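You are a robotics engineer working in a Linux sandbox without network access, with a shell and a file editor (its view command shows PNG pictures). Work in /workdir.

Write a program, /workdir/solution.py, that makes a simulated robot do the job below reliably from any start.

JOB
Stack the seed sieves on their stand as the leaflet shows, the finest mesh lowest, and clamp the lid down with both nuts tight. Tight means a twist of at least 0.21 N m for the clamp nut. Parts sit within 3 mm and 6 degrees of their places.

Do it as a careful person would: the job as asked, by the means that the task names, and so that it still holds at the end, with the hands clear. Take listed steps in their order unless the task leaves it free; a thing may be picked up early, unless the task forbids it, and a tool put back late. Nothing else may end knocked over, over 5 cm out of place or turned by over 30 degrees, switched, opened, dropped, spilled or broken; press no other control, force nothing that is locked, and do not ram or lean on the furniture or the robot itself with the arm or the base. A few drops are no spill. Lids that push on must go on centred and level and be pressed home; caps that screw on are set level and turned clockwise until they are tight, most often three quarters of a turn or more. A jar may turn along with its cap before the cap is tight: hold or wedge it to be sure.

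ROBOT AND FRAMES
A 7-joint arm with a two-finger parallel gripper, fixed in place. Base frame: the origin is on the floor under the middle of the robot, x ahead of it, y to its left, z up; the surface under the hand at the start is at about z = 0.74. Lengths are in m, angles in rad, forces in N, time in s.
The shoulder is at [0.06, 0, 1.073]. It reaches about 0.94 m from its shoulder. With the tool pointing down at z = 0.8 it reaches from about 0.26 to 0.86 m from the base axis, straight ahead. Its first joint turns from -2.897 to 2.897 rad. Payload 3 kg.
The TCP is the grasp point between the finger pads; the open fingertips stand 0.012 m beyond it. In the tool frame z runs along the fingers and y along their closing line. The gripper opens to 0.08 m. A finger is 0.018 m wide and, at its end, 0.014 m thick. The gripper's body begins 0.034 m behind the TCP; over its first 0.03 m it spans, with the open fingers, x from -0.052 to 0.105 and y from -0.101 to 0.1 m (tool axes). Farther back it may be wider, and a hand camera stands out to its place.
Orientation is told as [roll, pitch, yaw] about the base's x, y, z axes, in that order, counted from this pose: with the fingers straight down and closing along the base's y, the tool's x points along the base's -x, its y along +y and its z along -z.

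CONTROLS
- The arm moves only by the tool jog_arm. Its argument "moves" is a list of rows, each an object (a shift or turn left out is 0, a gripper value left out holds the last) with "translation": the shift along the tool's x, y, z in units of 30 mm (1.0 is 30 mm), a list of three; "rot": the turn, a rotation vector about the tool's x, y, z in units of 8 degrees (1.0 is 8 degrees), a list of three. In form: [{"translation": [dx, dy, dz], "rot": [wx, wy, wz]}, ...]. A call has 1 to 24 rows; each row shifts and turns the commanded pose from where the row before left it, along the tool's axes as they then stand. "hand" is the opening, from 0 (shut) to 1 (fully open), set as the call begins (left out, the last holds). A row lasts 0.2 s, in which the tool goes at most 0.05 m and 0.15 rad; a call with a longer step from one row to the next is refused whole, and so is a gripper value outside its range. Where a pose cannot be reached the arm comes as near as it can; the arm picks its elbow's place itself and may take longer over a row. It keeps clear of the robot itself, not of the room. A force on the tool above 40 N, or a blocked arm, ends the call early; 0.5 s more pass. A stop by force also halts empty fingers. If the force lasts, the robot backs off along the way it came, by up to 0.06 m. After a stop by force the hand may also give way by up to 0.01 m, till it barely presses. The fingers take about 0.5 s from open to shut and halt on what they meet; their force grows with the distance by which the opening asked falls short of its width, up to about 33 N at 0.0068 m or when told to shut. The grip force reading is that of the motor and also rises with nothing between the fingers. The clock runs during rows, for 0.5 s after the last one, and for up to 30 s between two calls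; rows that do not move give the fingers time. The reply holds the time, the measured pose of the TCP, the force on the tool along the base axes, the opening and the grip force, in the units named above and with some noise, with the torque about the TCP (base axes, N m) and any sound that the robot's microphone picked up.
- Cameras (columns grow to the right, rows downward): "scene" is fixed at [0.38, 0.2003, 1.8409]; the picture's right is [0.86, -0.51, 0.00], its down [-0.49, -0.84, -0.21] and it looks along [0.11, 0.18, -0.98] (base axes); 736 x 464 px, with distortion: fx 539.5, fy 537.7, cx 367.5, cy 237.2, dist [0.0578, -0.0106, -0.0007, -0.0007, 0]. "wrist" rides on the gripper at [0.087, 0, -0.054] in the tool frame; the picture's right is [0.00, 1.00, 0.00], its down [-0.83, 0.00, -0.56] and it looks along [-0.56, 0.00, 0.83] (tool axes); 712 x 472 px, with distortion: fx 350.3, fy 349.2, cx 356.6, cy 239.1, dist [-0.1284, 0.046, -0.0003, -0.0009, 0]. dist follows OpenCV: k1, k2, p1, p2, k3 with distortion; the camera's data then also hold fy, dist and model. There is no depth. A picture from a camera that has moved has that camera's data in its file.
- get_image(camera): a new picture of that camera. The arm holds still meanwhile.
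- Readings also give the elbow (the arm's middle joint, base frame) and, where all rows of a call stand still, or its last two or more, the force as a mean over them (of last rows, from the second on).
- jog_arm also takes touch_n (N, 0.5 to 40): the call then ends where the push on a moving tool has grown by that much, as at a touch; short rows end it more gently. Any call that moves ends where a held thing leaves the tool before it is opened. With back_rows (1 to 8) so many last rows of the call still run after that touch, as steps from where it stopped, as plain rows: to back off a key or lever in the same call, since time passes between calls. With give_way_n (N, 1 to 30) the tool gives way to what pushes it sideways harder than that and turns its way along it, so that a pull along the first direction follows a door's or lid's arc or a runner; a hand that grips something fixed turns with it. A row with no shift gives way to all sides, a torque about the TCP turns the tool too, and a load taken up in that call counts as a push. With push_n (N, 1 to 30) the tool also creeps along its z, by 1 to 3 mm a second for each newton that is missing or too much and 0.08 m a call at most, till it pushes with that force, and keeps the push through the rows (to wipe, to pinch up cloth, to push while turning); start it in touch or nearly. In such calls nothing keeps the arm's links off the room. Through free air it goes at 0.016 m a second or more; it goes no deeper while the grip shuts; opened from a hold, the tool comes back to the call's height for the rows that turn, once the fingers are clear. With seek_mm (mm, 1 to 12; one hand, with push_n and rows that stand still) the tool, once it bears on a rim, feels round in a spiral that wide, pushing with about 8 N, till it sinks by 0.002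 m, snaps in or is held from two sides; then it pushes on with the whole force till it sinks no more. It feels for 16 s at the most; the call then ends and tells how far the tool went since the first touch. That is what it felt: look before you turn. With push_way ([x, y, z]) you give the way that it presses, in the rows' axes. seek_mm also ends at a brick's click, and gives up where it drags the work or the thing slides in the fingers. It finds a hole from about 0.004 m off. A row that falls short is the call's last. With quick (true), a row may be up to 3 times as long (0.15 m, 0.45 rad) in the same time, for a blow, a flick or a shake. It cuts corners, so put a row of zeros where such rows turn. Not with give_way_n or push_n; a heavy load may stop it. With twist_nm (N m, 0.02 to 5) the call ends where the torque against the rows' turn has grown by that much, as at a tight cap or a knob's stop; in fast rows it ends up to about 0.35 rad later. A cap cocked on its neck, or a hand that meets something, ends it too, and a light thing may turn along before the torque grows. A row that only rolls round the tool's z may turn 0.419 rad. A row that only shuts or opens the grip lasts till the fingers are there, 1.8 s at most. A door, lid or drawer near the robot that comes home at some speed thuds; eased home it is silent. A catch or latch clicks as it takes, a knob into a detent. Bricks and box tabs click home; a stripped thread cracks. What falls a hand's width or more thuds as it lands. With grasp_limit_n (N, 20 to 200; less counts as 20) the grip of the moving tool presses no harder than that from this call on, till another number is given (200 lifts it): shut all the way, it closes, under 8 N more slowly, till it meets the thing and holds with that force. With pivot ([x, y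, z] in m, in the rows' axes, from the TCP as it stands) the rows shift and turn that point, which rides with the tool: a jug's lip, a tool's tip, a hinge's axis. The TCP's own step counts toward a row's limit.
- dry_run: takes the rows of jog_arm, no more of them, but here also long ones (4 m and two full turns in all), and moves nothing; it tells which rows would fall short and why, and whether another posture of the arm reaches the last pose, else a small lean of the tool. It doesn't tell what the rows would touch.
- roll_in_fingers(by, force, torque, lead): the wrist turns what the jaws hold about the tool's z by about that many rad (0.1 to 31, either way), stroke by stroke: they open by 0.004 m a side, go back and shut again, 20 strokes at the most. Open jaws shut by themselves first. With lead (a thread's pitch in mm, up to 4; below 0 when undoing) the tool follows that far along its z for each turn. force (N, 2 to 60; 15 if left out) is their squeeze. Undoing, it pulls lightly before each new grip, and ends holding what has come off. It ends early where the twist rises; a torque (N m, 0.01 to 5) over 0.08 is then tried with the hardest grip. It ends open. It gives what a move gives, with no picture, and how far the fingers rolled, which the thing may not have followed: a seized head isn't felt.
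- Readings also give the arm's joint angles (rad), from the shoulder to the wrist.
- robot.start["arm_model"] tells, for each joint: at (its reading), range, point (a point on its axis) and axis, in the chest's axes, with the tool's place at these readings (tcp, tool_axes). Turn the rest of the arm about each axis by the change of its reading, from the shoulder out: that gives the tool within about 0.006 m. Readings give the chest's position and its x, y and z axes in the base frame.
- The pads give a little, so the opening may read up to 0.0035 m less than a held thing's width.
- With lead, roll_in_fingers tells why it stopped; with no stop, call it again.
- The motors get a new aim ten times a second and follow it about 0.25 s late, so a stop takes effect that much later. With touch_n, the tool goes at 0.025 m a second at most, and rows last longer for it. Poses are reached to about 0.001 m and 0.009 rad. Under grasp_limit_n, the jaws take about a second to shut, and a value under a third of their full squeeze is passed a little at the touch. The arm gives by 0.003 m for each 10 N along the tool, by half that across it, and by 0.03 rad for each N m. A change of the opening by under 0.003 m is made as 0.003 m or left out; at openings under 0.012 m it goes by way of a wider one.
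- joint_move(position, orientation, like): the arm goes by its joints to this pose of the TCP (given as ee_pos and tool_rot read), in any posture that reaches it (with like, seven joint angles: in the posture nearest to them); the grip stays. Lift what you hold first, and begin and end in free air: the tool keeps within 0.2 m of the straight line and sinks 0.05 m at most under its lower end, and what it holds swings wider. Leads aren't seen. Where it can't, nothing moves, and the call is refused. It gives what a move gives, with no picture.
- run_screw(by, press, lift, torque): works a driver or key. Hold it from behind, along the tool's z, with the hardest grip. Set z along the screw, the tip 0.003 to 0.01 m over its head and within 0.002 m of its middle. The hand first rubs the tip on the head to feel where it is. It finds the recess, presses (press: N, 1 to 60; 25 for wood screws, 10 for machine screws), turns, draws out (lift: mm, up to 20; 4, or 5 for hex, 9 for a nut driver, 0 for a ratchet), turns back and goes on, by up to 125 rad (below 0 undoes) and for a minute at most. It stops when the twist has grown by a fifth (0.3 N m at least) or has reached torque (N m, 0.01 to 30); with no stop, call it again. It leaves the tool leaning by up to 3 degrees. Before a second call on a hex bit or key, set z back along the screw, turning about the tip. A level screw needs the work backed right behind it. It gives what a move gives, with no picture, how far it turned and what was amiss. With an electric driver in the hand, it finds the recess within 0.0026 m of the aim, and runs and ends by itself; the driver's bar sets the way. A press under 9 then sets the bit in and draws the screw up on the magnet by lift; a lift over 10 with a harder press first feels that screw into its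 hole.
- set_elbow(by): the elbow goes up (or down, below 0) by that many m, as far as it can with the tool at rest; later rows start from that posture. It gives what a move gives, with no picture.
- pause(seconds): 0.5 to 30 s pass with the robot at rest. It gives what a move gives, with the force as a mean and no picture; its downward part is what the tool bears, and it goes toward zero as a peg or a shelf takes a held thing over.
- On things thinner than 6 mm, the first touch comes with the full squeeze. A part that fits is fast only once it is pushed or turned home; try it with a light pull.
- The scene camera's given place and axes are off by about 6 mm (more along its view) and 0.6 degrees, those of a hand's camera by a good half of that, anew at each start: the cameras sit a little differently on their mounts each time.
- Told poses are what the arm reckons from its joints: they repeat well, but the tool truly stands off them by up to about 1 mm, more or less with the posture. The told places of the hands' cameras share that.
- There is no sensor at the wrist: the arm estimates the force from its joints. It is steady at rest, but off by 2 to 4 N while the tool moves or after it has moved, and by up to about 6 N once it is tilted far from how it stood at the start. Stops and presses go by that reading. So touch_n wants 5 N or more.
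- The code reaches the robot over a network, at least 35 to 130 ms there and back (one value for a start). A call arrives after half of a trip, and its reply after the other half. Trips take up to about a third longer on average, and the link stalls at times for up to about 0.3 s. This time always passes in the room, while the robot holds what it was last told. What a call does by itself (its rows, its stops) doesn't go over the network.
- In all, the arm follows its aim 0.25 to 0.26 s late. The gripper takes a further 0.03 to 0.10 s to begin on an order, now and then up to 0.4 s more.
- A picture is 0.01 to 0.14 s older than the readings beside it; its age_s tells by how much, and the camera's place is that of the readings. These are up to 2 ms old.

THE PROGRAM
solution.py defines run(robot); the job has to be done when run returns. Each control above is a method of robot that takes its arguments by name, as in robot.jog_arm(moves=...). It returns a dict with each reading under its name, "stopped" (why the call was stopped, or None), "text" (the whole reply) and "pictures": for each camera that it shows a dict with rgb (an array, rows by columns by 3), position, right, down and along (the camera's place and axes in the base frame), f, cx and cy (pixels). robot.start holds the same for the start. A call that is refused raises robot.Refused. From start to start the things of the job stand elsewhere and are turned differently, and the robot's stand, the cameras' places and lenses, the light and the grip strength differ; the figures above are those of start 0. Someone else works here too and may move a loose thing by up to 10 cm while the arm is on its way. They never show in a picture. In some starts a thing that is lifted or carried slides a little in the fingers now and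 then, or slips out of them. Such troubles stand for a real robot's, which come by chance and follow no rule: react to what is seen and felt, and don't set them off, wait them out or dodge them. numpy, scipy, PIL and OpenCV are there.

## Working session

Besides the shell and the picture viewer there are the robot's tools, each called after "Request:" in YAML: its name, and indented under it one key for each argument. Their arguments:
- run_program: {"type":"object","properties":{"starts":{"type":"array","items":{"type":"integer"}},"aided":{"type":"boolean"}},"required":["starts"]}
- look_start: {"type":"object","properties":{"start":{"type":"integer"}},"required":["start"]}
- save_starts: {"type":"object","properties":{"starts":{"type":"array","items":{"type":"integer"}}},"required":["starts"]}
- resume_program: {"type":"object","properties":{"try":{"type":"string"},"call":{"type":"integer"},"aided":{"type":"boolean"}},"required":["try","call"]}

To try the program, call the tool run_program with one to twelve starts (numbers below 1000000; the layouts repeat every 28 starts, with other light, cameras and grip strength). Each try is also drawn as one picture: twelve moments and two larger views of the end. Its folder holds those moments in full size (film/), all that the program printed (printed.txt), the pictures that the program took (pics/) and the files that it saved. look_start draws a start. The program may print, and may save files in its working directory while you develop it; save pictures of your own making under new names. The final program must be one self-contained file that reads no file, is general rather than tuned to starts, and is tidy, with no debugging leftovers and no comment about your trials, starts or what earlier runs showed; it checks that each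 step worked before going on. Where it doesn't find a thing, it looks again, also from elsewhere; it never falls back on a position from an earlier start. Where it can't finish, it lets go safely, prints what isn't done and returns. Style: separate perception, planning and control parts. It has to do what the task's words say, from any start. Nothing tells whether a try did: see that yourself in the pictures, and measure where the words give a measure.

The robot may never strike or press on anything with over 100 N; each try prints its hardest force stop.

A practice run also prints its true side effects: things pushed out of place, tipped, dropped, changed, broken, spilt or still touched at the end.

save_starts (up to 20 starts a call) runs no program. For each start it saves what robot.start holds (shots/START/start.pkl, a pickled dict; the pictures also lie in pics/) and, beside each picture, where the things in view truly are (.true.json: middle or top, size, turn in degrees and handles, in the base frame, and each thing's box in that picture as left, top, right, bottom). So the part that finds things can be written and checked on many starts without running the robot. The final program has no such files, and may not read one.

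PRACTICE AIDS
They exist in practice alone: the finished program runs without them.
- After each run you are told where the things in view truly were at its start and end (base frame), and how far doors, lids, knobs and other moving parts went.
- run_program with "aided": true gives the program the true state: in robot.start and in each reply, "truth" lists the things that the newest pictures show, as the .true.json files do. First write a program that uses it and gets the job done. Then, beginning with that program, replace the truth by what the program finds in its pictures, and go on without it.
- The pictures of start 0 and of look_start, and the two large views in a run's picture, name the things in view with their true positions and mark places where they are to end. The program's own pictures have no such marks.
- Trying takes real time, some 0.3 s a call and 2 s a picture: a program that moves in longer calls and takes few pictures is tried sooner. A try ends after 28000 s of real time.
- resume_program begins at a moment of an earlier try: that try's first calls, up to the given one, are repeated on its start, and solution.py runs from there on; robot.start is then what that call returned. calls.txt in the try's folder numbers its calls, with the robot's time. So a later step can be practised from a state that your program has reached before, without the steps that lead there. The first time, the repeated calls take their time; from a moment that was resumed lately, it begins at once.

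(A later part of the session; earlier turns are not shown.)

Request:
run_program:
  starts: [35,37,38,39]
  aided: true

```text
start 35: the program ran to its end; ended at 813 s after 465 calls; force stops 0; side effects: none; picture: runs/021_start35/film.png
truly, at the start (base frame, m): sieve stand middle [0.547, 0.142, 0.846], turned -81.0 degrees; catch pan middle [0.591, 0.329, 0.76], turned -77.0 degrees; blue sieve middle [0.438, 0.51, 0.76], turned -77.0 degrees; green sieve middle [0.568, 0.432, 0.76], turned -77.0 degrees; yellow sieve middle [0.484, 0.305, 0.76], turned -77.0 degrees; orange sieve middle [0.535, 0.55, 0.76], turned 5.0 degrees; red sieve middle [0.262, 0.433, 0.755], turned -105.0 degrees; sieve lid middle [0.577, -0.008, 0.758], turned 30.0 degrees; clamp bar middle [0.59, -0.177, 0.758], turned -76.0 degrees; steel washer middle [0.67, -0.167, 0.754], turned -76.0 degrees; steel washer middle [0.685, -0.225, 0.754], turned -76.0 degrees; clamp nut middle [0.693, 0.003, 0.752], turned -55.0 degrees; clamp nut middle [0.804, -0.162, 0.747], turned 144.0 degrees
truly, at the end (base frame, m): sieve stand middle [0.547, 0.142, 0.846], turned -81.0 degrees; catch pan middle [0.548, 0.142, 0.771], turned -51.0 degrees; blue sieve middle [0.548, 0.142, 0.795], turned -109.0 degrees; green sieve middle [0.548, 0.142, 0.819], turned -50.0 degrees; yellow sieve middle [0.548, 0.142, 0.843], turned 133.0 degrees; orange sieve middle [0.548, 0.142, 0.867], turned -57.0 degrees; red sieve middle [0.548, 0.142, 0.891], turned -111.0 degrees; sieve lid middle [0.548, 0.143, 0.913], turned 75.0 degrees; clamp bar middle [0.59, -0.177, 0.758], turned -76.0 degrees; steel washer middle [0.67, -0.167, 0.754], turned -76.0 degrees; steel washer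 middle [0.685, -0.225, 0.754], turned -76.0 degrees; clamp nut middle [0.693, 0.003, 0.752], turned -55.0 degrees; clamp nut middle [0.804, -0.162, 0.747], turned 144.0 degrees
DROP the catch pan 31 [  -1. -126.   76.]
[31] Attempt 1 to place the catch pan: the arm was stopped on its way (left the tool; measured).
DROP the blue sieve 91 [-174. -254.   83.]
[91] Attempt 1 to place the blue sieve: the arm was stopped on its way (left the tool; measured).
DROP the green sieve 155 [  8. -88. 120.]
[155] Attempt 1 to place the green sieve: the arm was stopped on its way (left the tool; measured).
[204] Attempt 1 to place the yellow sieve: the yellow sieve is no longer where it was.
DROP the yellow sieve 236 [  -1. -126.  226.]
[236] Attempt 2 to place the yellow sieve: the arm was stopped on its way (left the tool; measured).
DROP the orange sieve 302 [ -59. -178.  153.]
[302] Attempt 1 to place the orange sieve: the arm was stopped on its way (left the tool; measured).
DROP the red sieve 364 [   6. -159.  261.]
[364] Attempt 1 to place the red sieve: the arm was stopped on its way (left the tool; measured).
DROP the lid 424 [112.  -5. 320.]
[424] Attempt 1 to place the lid: the arm was stopped on its way (left the tool; measured).
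[463] The sieves are stacked and the lid is clamped down with both nuts tight.

start 37: the program ran to its end; ended at 866 s after 453 calls; force stops 0; side effects: none; picture: runs/021_start37/film.png
truly, at the start (base frame, m): sieve stand middle [0.409, 0.386, 0.846], turned -40.0 degrees; catch pan middle [0.398, 0.6, 0.76], turned -50.0 degrees; blue sieve middle [0.179, 0.69, 0.76], turned -50.0 degrees; green sieve middle [0.331, 0.68, 0.76], turned -50.0 degrees; yellow sieve middle [0.314, 0.529, 0.76], turned -50.0 degrees; orange sieve middle [0.263, 0.761, 0.76], turned -50.0 degrees; red sieve middle [0.226, 0.595, 0.76], turned 119.0 degrees; sieve lid middle [0.645, 0.308, 0.758], turned -45.0 degrees; clamp bar middle [0.662, 0.128, 0.758], turned -45.0 degrees; steel washer middle [0.726, 0.177, 0.754], turned -45.0 degrees; steel washer middle [0.768, 0.134, 0.754], turned -45.0 degrees; clamp nut middle [0.85, 0.197, 0.752], turned -95.0 degrees; clamp nut middle [0.717, 0.276, 0.752], turned 92.0 degrees
truly, at the end (base frame, m): sieve stand middle [0.409, 0.386, 0.846], turned -40.0 degrees; catch pan middle [0.409, 0.386, 0.771], turned -176.0 degrees; blue sieve middle [0.409, 0.386, 0.795], turned -153.0 degrees; green sieve middle [0.284, 0.563, 0.79], turned -49.0 degrees; yellow sieve middle [0.314, 0.529, 0.76], turned -50.0 degrees; orange sieve middle [0.263, 0.761, 0.76], turned -50.0 degrees; red sieve middle [0.226, 0.595, 0.76], turned 119.0 degrees; sieve lid middle [0.645, 0.308, 0.758], turned -45.0 degrees; clamp bar middle [0.662, 0.128, 0.758], turned -45.0 degrees; steel washer middle [0.726, 0.177, 0.754], turned -45.0 degrees; steel washer middle [0.768, 0.134, 0.754], turned -45.0 degrees; clamp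 nut middle [0.85, 0.197, 0.752], turned -95.0 degrees; clamp nut middle [0.717, 0.276, 0.752], turned 92.0 degrees
DROP the catch pan 28 [-53. -12. 320.]
[28] Attempt 1 to place the catch pan: the arm was stopped on its way (left the tool; measured).
DROP the blue sieve 90 [  -3. -171.  120.]
[90] Attempt 1 to place the blue sieve: the arm was stopped on its way (left the tool; measured).
[109] Attempt 2 to place the blue sieve: the blue sieve is no longer where it was.
DROP the green sieve 179 [-185.   -4.  222.]
[179] Attempt 1 to place the green sieve: the arm was stopped on its way (left the tool; measured).
[268] Attempt 2 to place the green sieve: no green sieve is to be seen.
[359] Attempt 3 to place the green sieve: no green sieve is to be seen.
[448] Attempt 4 to place the green sieve: no green sieve is to be seen.
[448] Stopping, as all attempts to place the green sieve have failed.  Not done: place the green sieve, place the yellow sieve, place the orange sieve, place the red sieve, place the lid.

start 38: the program ran to its end; ended at 650 s after 349 calls; force stops 0; side effects: none; picture: runs/021_start38/film.png
truly, at the start (base frame, m): sieve stand middle [0.551, 0.389, 0.846], turned -62.0 degrees; catch pan middle [0.513, 0.57, 0.76], turned -57.0 degrees; blue sieve middle [0.211, 0.524, 0.755], turned -175.0 degrees; green sieve middle [0.455, 0.658, 0.76], turned -57.0 degrees; yellow sieve middle [0.421, 0.51, 0.76], turned -57.0 degrees; orange sieve middle [0.397, 0.746, 0.76], turned -57.0 degrees; red sieve middle [0.363, 0.597, 0.76], turned -57.0 degrees; sieve lid middle [0.719, 0.216, 0.758], turned 46.0 degrees; clamp bar middle [0.685, 0.078, 0.758], turned -52.0 degrees; steel washer middle [0.754, 0.12, 0.754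], turned -52.0 degrees; steel washer middle [0.791, 0.073, 0.754], turned -52.0 degrees; clamp nut middle [0.855, 0.193, 0.75], turned 116.0 degrees; clamp nut middle [0.846, 0.116, 0.752], turned 38.0 degrees; sieve tray middle [0.409, 0.628, 0.744], turned -57.0 degrees
truly, at the end (base frame, m): sieve stand middle [0.551, 0.389, 0.846], turned -62.0 degrees; catch pan middle [0.552, 0.39, 0.771], turned -63.0 degrees; blue sieve middle [0.551, 0.389, 0.795], turned 178.0 degrees; green sieve middle [0.551, 0.389, 0.819], turned -109.0 degrees; yellow sieve middle [0.551, 0.389, 0.843], turned -75.0 degrees; orange sieve middle [0.307, 0.557, 0.772], turned -52.0 degrees; red sieve middle [0.363, 0.597, 0.76], turned -57.0 degrees; sieve lid middle [0.719, 0.216, 0.758], turned 46.0 degrees; clamp bar middle [0.685, 0.078, 0.758], turned -52.0 degrees; steel washer middle [0.754, 0.12, 0.754], turned -52.0 degrees; steel washer middle [0.791, 0.073, 0.754], turned -52.0 degrees; clamp nut middle [0.855, 0.193, 0.75], turned 116.0 degrees; clamp nut middle [0.846, 0.116, 0.752], turned 38.0 degrees
DROP the catch pan 29 [  -1. -126.  151.]
[29] Attempt 1 to place the catch pan: the arm was stopped on its way (left the tool; measured).
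[85] Attempt 1 to place the blue sieve: the arm was stopped on its way (stopped in row 17: the held thing left the tool; the commanded pose is now the measured one).
DROP the blue sieve 114 [   0. -126.   82.]
[114] Attempt 2 to place the blue sieve: the arm was stopped on its way (left the tool; measured).
DROP the green sieve 174 [  11. -210.  120.]
[174] Attempt 1 to place the green sieve: the arm was stopped on its way (left the tool; measured).
DROP the yellow sieve 240 [ -1. -36. 116.]
DROP the orange sieve 263 [-223. -180.  169.]
[263] Attempt 1 to place the orange sieve: the arm was stopped on its way (left the tool; measured).
[293] Attempt 2 to place the orange sieve: the orange sieve is no longer where it was.
[313] Attempt 3 to place the orange sieve: the orange sieve is no longer where it was.
[344] Attempt 4 to place the orange sieve: the orange sieve is no longer where it was.
[344] Stopping, as all attempts to place the orange sieve have failed.  Not done: place the orange sieve, place the red sieve, place the lid.

start 39: the program ran to its end; ended at 200 s after 90 calls; force stops 0; side effects: none; picture: runs/021_start39/film.png
truly, at the start (base frame, m): sieve stand middle [0.568, 0.161, 0.846], turned -84.0 degrees; catch pan middle [0.661, 0.343, 0.76], turned -90.0 degrees; blue sieve middle [0.355, 0.469, 0.755], turned 59.0 degrees; green sieve middle [0.662, 0.448, 0.76], turned -90.0 degrees; yellow sieve middle [0.526, 0.352, 0.76], turned 178.0 degrees; orange sieve middle [0.663, 0.553, 0.76], turned -90.0 degrees; red sieve middle [0.552, 0.449, 0.76], turned -90.0 degrees; sieve lid middle [0.663, -0.032, 0.758], turned 135.0 degrees; clamp bar middle [0.529, -0.158, 0.758], turned -91.0 degrees; steel washer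 middle [0.609, -0.169, 0.754], turned -91.0 degrees; steel washer middle [0.609, -0.229, 0.754], turned -91.0 degrees; clamp nut middle [0.739, -0.169, 0.747], turned -79.0 degrees; clamp nut middle [0.713, -0.289, 0.747], turned 10.0 degrees; clamp parts tray middle [0.605, -0.109, 0.746], turned -91.0 degrees
truly, at the end (base frame, m): sieve stand middle [0.568, 0.161, 0.846], turned -84.0 degrees; catch pan middle [0.614, 0.231, 0.766], turned -129.0 degrees; blue sieve middle [0.355, 0.469, 0.755], turned 59.0 degrees; green sieve middle [0.662, 0.448, 0.76], turned -90.0 degrees; yellow sieve middle [0.526, 0.352, 0.76], turned 178.0 degrees; orange sieve middle [0.663, 0.553, 0.76], turned -90.0 degrees; red sieve middle [0.552, 0.449, 0.76], turned -90.0 degrees; sieve lid middle [0.663, -0.032, 0.758], turned 135.0 degrees; clamp bar middle [0.529, -0.158, 0.758], turned -91.0 degrees; steel washer middle [0.609, -0.169, 0.754], turned -91.0 degrees; steel washer middle [0.609, -0.229, 0.754], turned -91.0 degrees; clamp nut middle [0.739, -0.169, 0.747], turned -79.0 degrees; clamp nut middle [0.713, -0.289, 0.747], turned 10.0 degrees; clamp parts tray middle [0.605, -0.109, 0.746], turned -91.0 degrees
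DROP the catch pan 28 [-94.  17. 320.]
[28] Attempt 1 to place the catch pan: the arm was stopped on its way (left the tool; measured).
[48] Attempt 2 to place the catch pan: the catch pan is no longer where it was.
[67] Attempt 3 to place the catch pan: the catch pan is no longer where it was.
[86] Attempt 4 to place the catch pan: the catch pan is no longer where it was.
[86] Stopping, as all attempts to place the catch pan have failed.  Not done: place the catch pan, place the blue sieve, place the green sieve, place the yellow sieve, place the orange sieve, place the red sieve, place the lid.
```

```bash
cd /workdir; ls; wc -l src/*; cat mk.sh mkd.sh; ls dev runs | head -120
```

```text
__pycache__
all.py
data
dev
mk.sh
mkd.sh
mont.py
pics
runs
shots
solution.py
src
start0
tab.py
tab2.py
v
  118 src/a_geometry.py
  246 src/b_shapes.py
  184 src/c_view.py
   55 src/d_calib.py
  246 src/e_detect.py
  276 src/f_plan.py
  427 src/g_control.py
 1552 total
#!/bin/bash
# mk.sh [final | experiment file]
cd /workdir
if [ "$1" = final ]; then cat src/*.py > solution.py; else cat src/*.py dev/dbg.py $1 > solution.py; fi
python3 -m py_compile solution.py && wc -l solution.py
#!/bin/bash
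cd /workdir; (cat dev/drop.py; echo "FIRST,LAST,CHANCE,SEED,NOTIGHT=$1,$2,${3:-1},${4:-0},1; Job.ATTEMPTS=${5:-4}") > /tmp/x.py; ./mk.sh /tmp/x.py
dev:
base.py
cal0.py
cal1.pkl
cal1.py
cal2.py
cam.py
dbg.py
drop.py
e1.py
e2.py
e3.py
e4.py
e5.py
e6.py
e7.py
e8.py
e9.py
ed.py
g1.py
geo.py
lib.py
load.py
mounts.pkl
o0
o1
p1.py
p2.py
p3.py
p4.py
p5.py
pad1.py
rl.py
st.py
t1.py
t10.py
t11.py
t12.py
t13.py
t2.py
t3.py
t4.py
t5.py
t6.py
t7.py
t8.py
t9.py
x1.py

runs:
003_start0
004_start0
005_start8
006_start8
007_start8
008_start8
009_start8
010_start8
011_start1
011_start13
011_start15
011_start17
011_start18
011_start2
011_start20
011_start21
011_start23
011_start24
011_start4
011_start7
012_start8
013_start8
014_start21
014_start8
015_start0
015_start13
015_start21
015_start8
016_start8
017_start13
018_start13
019_start13
020_start29
020_start30
020_start31
020_start32
020_start33
020_start34
021_start35
021_start37
021_start38
021_start39
```

```bash
cd /workdir; cat src/a_geometry.py src/b_shapes.py
```

```text
"""Stack the seed sieves on their stand, finest mesh lowest, and clamp the lid down.

Lengths are in metres, angles in radians, forces in newtons.  The file has five parts:
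geometry, the shapes of the things, perception, planning and control.
"""
from contextlib import suppress
from copy import copy
from dataclasses import dataclass, replace
from functools import cached_property
from itertools import combinations, product

import cv2
import numpy as np
from scipy.optimize import least_squares
from scipy.spatial.transform import Rotation

# ======================================================================================
# Geometry
# ======================================================================================

UP = np.array([0.0, 0.0, 1.0])
TOOL_DOWN = np.diag([-1.0, 1.0, -1.0])
SHOULDER = np.array([0.06, 0.0, 1.073])


def turn(vector):
    """Rotation matrix (or matrices) of a rotation vector (or vectors)."""
    return Rotation.from_rotvec(vector).as_matrix()


def turn_vector(matrix):
    return Rotation.from_matrix(matrix).as_rotvec()


def heading(angle):
    """Level unit vector at this angle from the base's x."""
    return np.array([np.cos(angle), np.sin(angle), 0.0])


def bearing(point):
    """The direction in which a point lies from the robot's shoulder."""
    return np.arctan2(point[1] - SHOULDER[1], point[0] - SHOULDER[0])


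def distance_out(points):
    return length((points - SHOULDER)[..., :2])


def grid_round(centre, radius, step):
    """Points of a level grid within a circle."""
    ticks = np.arange(-np.floor(radius / step), radius / step + 1e-9) * step
    offsets = np.stack(np.meshgrid(ticks, ticks, [0.0]), -1).reshape(-1, 3)
    return centre + offsets[length(offsets) <= radius + 1e-9]


def wrap(angle, middle=0.0, period=2 * np.pi):
    """The same angle, within half a period of `middle`."""
    return (angle - middle + period / 2) % period - period / 2 + middle


def length(vectors):
    return np.linalg.norm(vectors, axis=-1)


def unit(vectors):
    return vectors / np.maximum(length(vectors), 1e-12)[..., None]


def swing(start, end):
    """Rotation vector of the shortest turn from one unit vector to another."""
    axis = np.cross(start, end)
    return unit(axis) * np.arctan2(length(axis), start @ end)


class Pose:
    """A rigid frame: origin `p`, axes in the columns of `R`."""

    def __init__(self, p=(0, 0, 0), R=np.eye(3)):
        self.p, self.R = np.array(p, float), np.array(R, float)

    def __matmul__(self, other):
        return Pose(self.out(other.p), self.R @ other.R)

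    def inverse(self):
        return Pose(-self.p @ self.R, self.R.T)

    def out(self, points):
        return np.asarray(points) @ self.R.T + self.p

    def into(self, points):
        return (np.asarray(points) - self.p) @ self.R

    def shifted(self, by):
        return Pose(self.p + by, self.R)

    def at_height(self, z):
        return Pose([*self.p[:2], z], self.R)

    def towards(self, other, share):
        return Pose(self.p + share * (other.p - self.p), self.R @ turn(share * turn_vector(self.R.T @ other.R)))

    def apart(self, other):
        """One figure for how far two poses differ: a radian counts as 0.1 m."""
        return length(other.p - self.p) + 0.1 * length(turn_vector(self.R.T @ other.R))

    @property
    def yaw(self):
        return np.arctan2(self.R[1, 0], self.R[0, 0])

    @property
    def tilt(self):
        return np.arccos(np.clip(self.R[2, 2], -1, 1))


def upright(point, yaw=0.0):
    return Pose(point, turn(UP * yaw))


# ======================================================================================
# Shapes of the things
# ======================================================================================

def line(start, end, count):
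    """Edge samples along a straight line: rows of a point and the edge's direction."""
    start, span = np.array(start, float), np.subtract(end, start)
    steps = (np.arange(count)[:, None] + 0.5) / count
    return np.hstack([start + steps * span, np.tile(unit(span), (count, 1))])


def circle(centre, radius, z):
    """Edge samples round a level circle."""
    angle = np.linspace(0, 2 * np.pi, int(20 + 1800 * radius), endpoint=False)
    cos, sin, zero = np.cos(angle), np.sin(angle), 0 * angle
    return np.column_stack([centre[0] + radius * cos, centre[1] + radius * sin, zero + z, -sin, cos, zero])


class Prism:
    """An upright solid, round (`radius`) or oblong (`half`), with holes given as (x, radius).

    The upper edges of a `rounded` one show only where they are part of its outline.
    """

    SKIN = 0.0001

    def __init__(self, bottom, top, radius=None, half=None, at=(0, 0), holes=(), blind=False, rounded=False):
        self.bottom, self.top, self.radius, self.rounded = bottom, top, radius, rounded
        self.hole_ends = (top,) if blind else (bottom, top)
        self.at = np.array(at, float)
        self.half = np.array(half or (radius, radius))
        self.holes = [(self.at + (x, 0), bore) for x, bore in holes]

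    def moved(self, x, z):
        other = copy(self)
        other.bottom, other.top, other.at = self.bottom + z, self.top + z, self.at + (x, 0)
        other.hole_ends = tuple(end + z for end in self.hole_ends)
        other.holes = [(centre + (x, 0), bore) for centre, bore in self.holes]
        return other

    def border(self, grown):
        """Points round the top face, so far outside its edge."""
        return self.outline(self.top, grown)[:, :3]

    def outline(self, z, grown=0.0):
        if self.radius:
            return circle(self.at, self.radius + grown, z)
        corners = self.at + (self.half + grown) * [(1, 1), (-1, 1), (-1, -1), (1, -1)]
        return np.vstack([line([*a, z], [*b, z], int(np.clip(length(b - a) / 0.004, 2, 50)))
                          for a, b in zip(corners, np.roll(corners, -1, 0))])

    def edges(self, eye):
        level = np.vstack([self.outline(self.bottom), self.outline(self.top)]
                          + [circle(*hole, z) * (1, 1, 1, -1, -1, 1) for hole in self.holes for z in self.hole_ends])
        crease = (level[:, 2] > self.top - self.SKIN) & (np.cross(eye - level[:, :3], level[:, 3:])[:, 2] > 0)
        parts = [level[~crease] if self.rounded else level]
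        away = eye[:2] - self.at
        count = int((self.top - self.bottom) / 0.003)
        if self.radius and count and length(away) > self.radius:
            for side in (-1, 1):
                angle = np.arctan2(away[1], away[0]) + side * np.arccos(self.radius / length(away))
                foot = self.at + self.radius * heading(angle)[:2]
                parts.append(line([*foot, self.bottom], [*foot, self.top], count))
        return np.vstack(parts)

    def hides(self, eye, points):
        """Which of the points does this solid screen from the eye?"""
        rays = eye - points + 1e-12
        low = (np.r_[self.at - self.half, self.bottom] + self.SKIN - points) / rays
        high = (np.r_[self.at + self.half, self.top] - self.SKIN - points) / rays
        enter, leave = np.minimum(low, high).max(1).clip(0, None), np.maximum(low, high).min(1).clip(None, 1)
        flat, way = points[:, :2], rays[:, :2]
        if self.radius:
            speed = (way ** 2).sum(1)
            nearest = ((self.at - flat) * way).sum(1) / speed
            miss = length(flat + nearest[:, None] * way - self.at)
            chord = np.sqrt(((self.radius - self.SKIN) ** 2 - miss ** 2).clip(0, None) / speed)
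            enter, leave = np.maximum(enter, nearest - chord), np.minimum(leave, nearest + chord)
        hidden = enter < leave
        for centre, bore in self.holes:
            hidden &= np.maximum(*(length(flat + t[:, None] * way - centre) for t in (enter, leave))) > bore + self.SKIN
        return hidden

    def distance(self, points):
        """How far the points are from this solid; below zero within it."""
        flat = points[:, :2] - self.at
        beside = length(flat) - self.radius if self.radius else abs(flat) - self.half
        beyond = np.column_stack([beside, np.maximum(self.bottom - points[:, 2], points[:, 2] - self.top)])
        return length(beyond.clip(0, None)) + beyond.max(1).clip(None, 0)

    def surface(self):
        levels = np.linspace(self.bottom, self.top, 2 + int((self.top - self.bottom) / 0.015))
        return np.vstack([self.outline(z)[::3 if self.radius else 1, :3] for z in levels])


class Wire:
    """Straight edges that hide nothing, given as pairs of ends."""

    def __init__(self, *segments):
        self.samples = np.vstack([line(*segment, 20) for segment in segments])

    def edges(self, eye):
        return self.samples

    def hides(self, eye, points):
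        return np.zeros(len(points), bool)


class Card(Wire):
    """A card that leans back, from its foot at y = `foot` to its top at y = `crest`."""

    def __init__(self, half_width, foot, crest, height):
        self.corner = np.array([-half_width, foot, 0.005])
        across, upward = np.array([2 * half_width, 0, 0]), np.array([0, crest - foot, height - 0.005])
        self.axes = np.array([across, upward, unit(np.cross(across, upward))])
        corners = self.corner + [(0, 0, 0), (1, 0, 0), (1, 1, 0), (0, 1, 0)] @ self.axes
        super().__init__(*zip(corners, np.roll(corners, -1, 0)))

    def hides(self, eye, points):
        eye, points = ((x - self.corner) @ np.linalg.inv(self.axes) for x in (eye, points))
        meet = points + (points[:, 2:] / (points[:, 2:] - eye[2] + 1e-12)) * (eye - points)
        return (points[:, 2] < -0.001) & (eye[2] > 0) & (abs(meet[:, :2] - 0.5) < 0.51).all(1)

    def border(self, grown):
        return self.samples[:, :3] + grown * np.cross(self.samples[:, 3:], self.axes[2])

    def surface(self):
        return self.corner + list(product(np.linspace(0, 1, 18), np.linspace(0, 1, 13), [0])) @ self.axes


@dataclass(frozen=True, eq=False)
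class Kind:
    """A sort of thing.  Its origin is the middle of its underside; it is known by its first solid."""
    name: str
    solids: tuple
    colour: tuple = None   # in a picture that is balanced on the table's wood
    grip: float = 0.0      # width of the place by which it is held
    patch: tuple = None    # radius and height of a ring on which a round thing shows its colour

    @cached_property
    def surface(self):
        return np.vstack([solid.surface() for solid in self.solids])

    @cached_property
    def bounds(self):
        return self.surface.min(0), self.surface.max(0)

    @property
    def height(self):
        return self.bounds[1][2]

    @cached_property
    def radius(self):
        return length(self.surface[:, :2]).max()


@dataclass(eq=False)
class Body:
    kind: Kind
    pose: Pose
    match: float = 0.0     # how well its edges agree with the pictures, up to 1

    def hides(self, eye, points):
        eye, points = self.pose.into(eye), self.pose.into(points)
        return np.any([solid.hides(eye, points) for solid in self.kind.solids], 0)

    def gap(self, points, enough=0.05):
        """The distance to the nearest of the points, up to `enough`."""
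        local = self.pose.into(points)
        low, high = self.kind.bounds
        local = local[((local > low - enough) & (local < high + enough)).all(1)]
        return min(solid.distance(local).min(initial=enough) for solid in self.kind.solids)

    def covers(self, point):
        """Is the point within its outline, seen from above?"""
        solid, local = self.kind.solids[0], self.pose.into(point)[:2]
        return length(local) < solid.radius if solid.radius else (abs(local) < solid.half).all()

    @property
    def middle(self):
        return self.pose.out(UP * self.kind.height / 2)

    @property
    def surface(self):
        return self.pose.out(self.kind.surface)


TABLE_Z = 0.740
WOOD = (165, 143, 112)
TRAY_HALF, TRAY_FLOOR, TRAY_RIM, RISER_TOP = (0.165, 0.120), 0.005, 0.009, 0.013
POST_X, SHOULDER_Z, STUD_TOP = 0.066, 0.187, 0.213
BASE_TOP, STACK_PITCH, WALL_RADIUS = 0.016, 0.024, 0.0365


def sieve_kind(name, colour):
    wall = Prism(0.0063, 0.0299, 0.0379, holes=[(0, 0.0355)], blind=True, rounded=True)
    return Kind(name, (wall, Prism(0, 0.007, 0.0317)), colour, 0.0036, (WALL_RADIUS, 0.025))


def tray_kind(name, fittings=()):
    x, y = TRAY_HALF
    floor = Prism(0, TRAY_FLOOR, half=(x - 0.006, y - 0.006))
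    rims = [Prism(0, TRAY_RIM, half=(x, 0.003), at=(0, side * (y - 0.003))) for side in (-1, 1)]
    rims += [Prism(0, TRAY_RIM, half=(0.003, y), at=(side * (x - 0.003), 0)) for side in (-1, 1)]
    return Kind(name, (floor, *rims, *fittings), (111, 113, 115))


STAND = Kind('stand', (
    Prism(0.003, 0.014, half=(0.0798, 0.0548)),
    Prism(BASE_TOP, 0.022, 0.0399, holes=[(0, 0.0348)]),
    *(Prism(BASE_TOP, SHOULDER_Z, 0.0069, at=(x, 0)) for x in (-POST_X, POST_X)),
    *(Prism(SHOULDER_Z, 0.2122, 0.00385, at=(x, 0)) for x in (-POST_X, POST_X))), (57, 67, 64))
# In the leaflet's order: the pan, then the meshes from the finest to the coarsest.
SIEVES = (sieve_kind('catch pan', (101, 100, 101)),
          sieve_kind('blue sieve', (38, 55, 92)),
          sieve_kind('green sieve', (42, 75, 50)),
          sieve_kind('yellow sieve', (140, 119, 49)),
          sieve_kind('orange sieve', (132, 73, 35)),
          sieve_kind('red sieve', (101, 38, 34)))
LID = Kind('lid', (Prism(0.0065, 0.0086, 0.0375, rounded=True), Prism(0, 0.0065, 0.033), Prism(0.011, 0.0264, 0.0108)),
           (42, 41, 41), 0.021, (0.006, 0.024))
BAR = Kind('clamp bar', (Prism(0, 0.010, half=(0.0809, 0.0119), holes=[(-POST_X, 0.0047), (POST_X, 0.0047)]),),
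           (52, 52, 54), 0.0235)
WASHER = Kind('washer', (Prism(0, 0.002, 0.011, holes=[(0, 0.0042)]),), (120, 113, 106), 0.021, (0.0075, 0.002))
NUT = Kind('nut', (Prism(0.0041, 0.015, 0.014, holes=[(0, 0.0042)], blind=True),), (40, 38, 36), 0.0262, (0.009, 0.013))
LEAFLET = Kind('leaflet', (Card(0.21, -0.097, 0.052, 0.265),), (175, 171, 166))
SIEVE_TRAY = tray_kind('sieve tray')
PARTS_TRAY = tray_kind('parts tray', (
    *(Prism(TRAY_FLOOR, RISER_TOP, half=(0.004, 0.020), at=(x, -0.075)) for x in (0.0, 0.1)),
    *(Prism(TRAY_FLOOR, RISER_TOP, half=(0.0035, 0.015), at=(x, 0.005)) for x in (0.06, 0.12)),
    *(Prism(TRAY_FLOOR, RISER_TOP, 0.003, at=(x, 0.075)) for x in (0.06, 0.12))))
PADS = Kind('edges of the open finger pads', tuple(Wire(*np.array([
    [(8.93, 42.0, 8.95), (8.93, 47.0, 8.95)], [(8.93, 49.21, 6.9), (8.93, 49.26, -4.3)],
    [(6.9, 47.88, -6.32), (-5.8, 47.88, -6.32)], [(-7.85, 41.0, -6.32), (-7.85, 47.0, -6.32)],
]) * (1, side, 1) / 1000) for side in (-1, 1)))


def fingers(opening):
    """The two fingers in the tool frame, as far as they screen the camera."""
    solids = []
    for side in (-1, 1):
        solids += [Prism(-0.008, 0.0128, half=(0.0098, 0.0078), at=(0, side * (opening / 2 + 0.0072))),
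                   Prism(-0.045, -0.005, half=(0.012, 0.013), at=(0, side * (opening / 2 + 0.019)))]
    return Kind('fingers', tuple(solids))
```

```bash
cd /workdir; cat src/c_view.py src/d_calib.py
```

```text
# ======================================================================================
# Perception
# ======================================================================================

TOLD_MOUNT = Pose([0.08546, 0.00006, -0.05339], Rotation.from_euler('xyz', [-34.23, -0.02, 89.98], degrees=True).as_matrix())


def sample(image, pixels, how=cv2.INTER_LINEAR):
    """The image's values at these (column, row) places; zero outside it."""
    grid = np.nan_to_num(pixels).clip(-9, 9999).astype(np.float32)
    count = grid.size // 2
    rows = np.pad(grid.reshape(-1, 2), ((0, 1024 - count % 1024), (0, 0))).reshape(-1, 1024, 2)
    values = cv2.remap(image, rows, None, how).reshape((-1,) + image.shape[2:])
    return values[:count].reshape(grid.shape[:-1] + image.shape[2:])


class Camera:
    """What calibration finds out about the wrist camera: its true mount and its colour gains."""

    def __init__(self):
        self.mount = TOLD_MOUNT
        self.gains = np.ones(3, np.float32)


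class View:
    """One wrist picture, freed of distortion, with the tool's pose at that time and what of the hand is in the way."""

    PAD = np.array([40, 24])

    def __init__(self, picture, camera, opening):
        rgb = np.asarray(picture['rgb'], np.float32)
        lens = np.array([[picture['f'], 0, picture['cx']], [0, picture.get('fy', picture['f']), picture['cy']], [0, 0, 1]])
        padded = lens.copy()
        padded[:2, 2] += self.PAD
        size = tuple(int(n) for n in rgb.shape[1::-1] + 2 * self.PAD)
        maps = cv2.initUndistortRectifyMap(lens, np.array(picture.get('dist', np.zeros(5))), None, padded, size, cv2.CV_32FC1)
        self.image = cv2.remap(rgb, *maps, cv2.INTER_CUBIC, borderMode=cv2.BORDER_REPLICATE)
        self.inside = cv2.remap(np.pad(np.ones(np.subtract(rgb.shape[:2], 6), np.float32), 3), *maps, cv2.INTER_NEAREST)
        self.focal, self.centre = padded.diagonal()[:2], padded[:2, 2]
        axes = np.column_stack([picture['right'], picture['down'], picture['along']])
        self.tool = Pose(picture['position'], turn(turn_vector(axes))) @ TOLD_MOUNT.inverse()
        self.camera = camera
        self.hand = [Body(fingers(opening), self.tool)]

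    @property
    def eye(self):
        return self.tool @ self.camera.mount

    def project(self, points):
        local = self.eye.into(points)
        return local[..., :2] / local[..., 2:].clip(1e-3, None) * self.focal + self.centre

    def rays(self, pixels):
        flat = (np.asarray(pixels) - self.centre) / self.focal
        return unit(np.concatenate([flat, np.ones_like(flat[..., :1])], -1)) @ self.eye.R.T

    def sees(self, points, screens=()):
        """Which points are in the picture and not behind one of the bodies in `screens`?"""
        seen, eye = sample(self.inside, self.project(points)) > 0.99, self.eye.p
        for body in screens:
            seen &= ~body.hides(eye, points)
        return seen

    def colours(self, points):
        return sample(self.smooth, self.project(points)) * self.camera.gains

    def edge_pixels(self, points, directions):
        """Where edge samples fall in the picture, and the edges' normals there."""
        pixels = self.project(points)
        along = unit(self.project(points + 1e-4 * directions) - pixels)
        return pixels, along[..., ::-1] * (-1, 1)

    @cached_property
    def smooth(self):
        return cv2.GaussianBlur(self.image, (0, 0), 0.7)

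    @cached_property
    def edge_field(self):
        """For each pixel, cosine and sine of twice the edge normal's angle, times the edge's clarity."""
        soft = cv2.GaussianBlur(self.image, (0, 0), 0.9)
        gx, gy = (cv2.Sobel(soft, cv2.CV_32F, *order, scale=1 / 8) for order in ((1, 0), (0, 1)))
        field = np.dstack([(gx * gx - gy * gy).mean(2), (2 * gx * gy).mean(2)])
        slope = np.sqrt(length(field))
        crest = slope / (cv2.dilate(slope, np.ones((3, 3))) + 1e-6)
        clarity = crest * slope / (slope + 1.0 + 0.015 * soft.mean(2)) * self.inside
        return (unit(field) * clarity[..., None]).astype(np.float32)

    def agreement(self, pixels, normals):
        """From -1 to 1: is there an edge with this normal at this pixel?"""
        field = sample(self.edge_field, pixels)
        nx, ny = normals[..., 0], normals[..., 1]
        return field[..., 0] * (nx * nx - ny * ny) + field[..., 1] * 2 * nx * ny

    def nearest_edges(self, pixels, normals, reach):
        """The picture's own edge within `reach` pixels along each normal, and a weight for it."""
        steps = np.arange(-reach - 0.75, reach + 0.8, 0.25)
        across = pixels[:, None] + steps[:, None] * normals[:, None]
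        along = normals[:, None, ::-1] * (-1, 1)
        profile = np.mean([sample(self.smooth, across + k * along, cv2.INTER_CUBIC) for k in (-1.5, 0, 1.5)], 0)
        slope = length(profile[:, 4:] - profile[:, :-4]) / np.sqrt(3)
        slope = cv2.GaussianBlur(slope, (5, 1), 1.2, borderType=cv2.BORDER_REPLICATE)
        left, mid, right = slope[:, :-2], slope[:, 1:-1], slope[:, 2:]
        steps = steps[3:-3]
        peaks = mid * (mid > left) * (mid >= right)
        best = np.arange(len(peaks)), (peaks / (1 + (steps / reach) ** 2)).argmax(1)
        bend = np.minimum(left[best] - 2 * mid[best] + right[best], -1e-6)
        offset = steps[best[1]] + (0.125 * (left[best] - right[best]) / bend).clip(-0.2, 0.2)
        return pixels + offset[:, None] * normals, peaks[best] ** 2 / (peaks[best] ** 2 + 16)


def visible_edges(body, view, screens):
    """The body's edge samples, in its own frame, that this view shows."""
    eye = body.pose.into(view.eye.p)
    edges = np.vstack([solid.edges(eye) for solid in body.kind.solids])
    screens = [body, *screens] + ([] if body.kind is PADS else view.hand)
    return edges[view.sees(body.pose.out(edges[:, :3]), screens)]


def posed_edges(view, edges, p, R):
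    """Pixels and normals of a body's edge samples, for one pose or a stack of poses."""
    turned = np.swapaxes(R, -1, -2)
    return view.edge_pixels(edges[:, :3] @ turned + p[..., None, :], edges[:, 3:] @ turned)


def match_in(view, body, screens):
    """How well the body's edges agree with this one picture."""
    edges = visible_edges(body, view, screens)
    return view.agreement(*posed_edges(view, edges, body.pose.p, body.pose.R)).mean() if len(edges) >= 12 else 0.0


def fit(body, views, spread, screens=(), frame=None, tries=1500):
    """The body in the nearby pose at which its edges lie best on those of the pictures.

    `spread` says how far off its pose may be: three shifts and three turns, along and about the axes
    of `frame` (the base's axes through the body's middle, if left out).  A random search finds the
    right edges; least squares then puts the model on them.
    """
    spread = np.array(spread, float)
    free = spread > 0
    frame = frame or Pose(body.middle)

    def poses(x):
        change = np.zeros(x.shape[:-1] + (6,))
        change[..., free] = x * spread[free]
        rotation = turn(change[..., 3:] @ frame.R.T)
        return frame.p + rotation @ (body.pose.p - frame.p) + change[..., :3] @ frame.R.T, rotation @ body.pose.R

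    def shown(x):
        moved = Body(body.kind, Pose(*poses(x)))
        pairs = [(view, visible_edges(moved, view, screens)) for view in views]
        return [pair for pair in pairs if len(pair[1]) >= 12]

    def match(x, pairs):
        scores = [view.agreement(*posed_edges(view, edges, *poses(x))) for view, edges in pairs]
        return np.concatenate(scores, -1).mean(-1) if scores else np.zeros(x.shape[:-1])

    def misses(x, found):
        pose = Pose(*poses(x))
        return np.concatenate([((view.project(pose.out(points)) - pixels) * normals).sum(1)
                               for view, points, normals, pixels, _ in found])

    x = np.zeros(free.sum())
    random = np.random.default_rng(0)
    for scale, count in ((1, tries), (0.4, tries // 2), (0.15, tries // 4), (0.05, tries // 8)):
        trials = np.vstack([x, x + scale * random.standard_normal((count, len(x)))])
        sparse = [(view, edges[::1 + len(edges) // 150]) for view, edges in shown(x)]
        x = trials[np.argmax(match(trials, sparse) - 0.004 * (trials ** 2).sum(1))]
    for reach in (3.0, 2.5, 2.0, 1.5, 1.5):
        found = []
        for view, edges in shown(x):
            pixels, normals = posed_edges(view, edges, *poses(x))
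            found.append((view, edges[:, :3], normals, *view.nearest_edges(pixels, normals, reach)))
        if not found:
            break
        clarity = np.concatenate([entry[-1] for entry in found])
        for _ in range(3):
            miss = misses(x, found)
            slopes = np.column_stack([(misses(x + step, found) - miss) * 1e3 for step in np.eye(len(x)) / 1e3])
            weight = clarity / (1 + (3 * miss / reach) ** 2) * 400 / max(len(miss), 60)
            normal = slopes.T @ (slopes * weight[:, None]) + np.eye(len(x))
            x = x - np.linalg.solve(normal, slopes.T @ (weight * miss) + x)
    return Body(body.kind, Pose(*poses(x)), float(match(x, shown(x))))


def feature_pairs(views):
    """Pixels that look alike in two views: a list of (view, view, pixels, pixels)."""
    sift, found, pairs = cv2.SIFT_create(contrastThreshold=0.01), [], []
    for view in views:
        grey = cv2.cvtColor(view.image * view.camera.gains, cv2.COLOR_RGB2GRAY).clip(0, 255).astype(np.uint8)
        keys, looks = sift.detectAndCompute(grey, view.inside.astype(np.uint8))
        small = [i for i, key in enumerate(keys) if key.size < 8]
        if len(small) > 10:
            found.append((view, np.array([keys[i].pt for i in small]) - 0.25, looks[small]))
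    for (first, pixels_a, looks_a), (second, pixels_b, looks_b) in combinations(found, 2):
        alike = [(best.queryIdx, best.trainIdx) for best, other in cv2.BFMatcher().knnMatch(looks_a, looks_b, k=2)
                 if best.distance < 0.8 * other.distance]
        if alike and length(first.eye.p - second.eye.p) > 0.03:
            a, b = np.transpose(alike)
            pairs.append((first, second, pixels_a[a], pixels_b[b]))
    return pairs


def ray_gaps(first, second, pixels_a, pixels_b):
    """By how many pixels matching rays of two views miss each other."""
    base = unit(second.eye.p - first.eye.p)
    rays_b = second.rays(pixels_b)
    across_a, across_b = np.cross(base, first.rays(pixels_a)), np.cross(base, rays_b)
    return first.focal[0] * (across_a * rays_b).sum(1) / np.hypot(length(across_a), length(across_b))


def calibrate(camera, views):
    """Find the camera's true mount from pictures taken with the hand open; tell whether it worked.

    The finger pads give its place, and features seen in several pictures give its turn.
    """
    still = copy(views[0])
    still.image = np.mean([view.image for view in views], 0)
    for cached in ('smooth', 'edge_field'):
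        vars(still).pop(cached, None)
    pairs = feature_pairs(views)

    def settle_on_pads(spread):
        pads = fit(Body(PADS, still.tool), [still], spread, frame=still.tool, tries=6000)
        camera.mount = pads.pose.inverse() @ still.eye
        return pads.match

    def gaps(rotation, mount):
        camera.mount = Pose(R=turn(rotation)) @ mount
        misses = np.concatenate([ray_gaps(*pair) for pair in pairs] + [np.zeros(1)])
        return np.r_[misses, 50 * turn_vector(camera.mount.R @ TOLD_MOUNT.R.T)]

    camera.mount = TOLD_MOUNT
    settle_on_pads([0.004] * 3 + [0.005] * 3)
    for scale in (1.0, 0.35):
        mount = camera.mount
        gaps(least_squares(gaps, np.zeros(3), args=(mount,), loss='cauchy', f_scale=scale, x_scale=1e-3).x, mount)
    return settle_on_pads([0.0005] * 3 + [0] * 3) > 0.5
```

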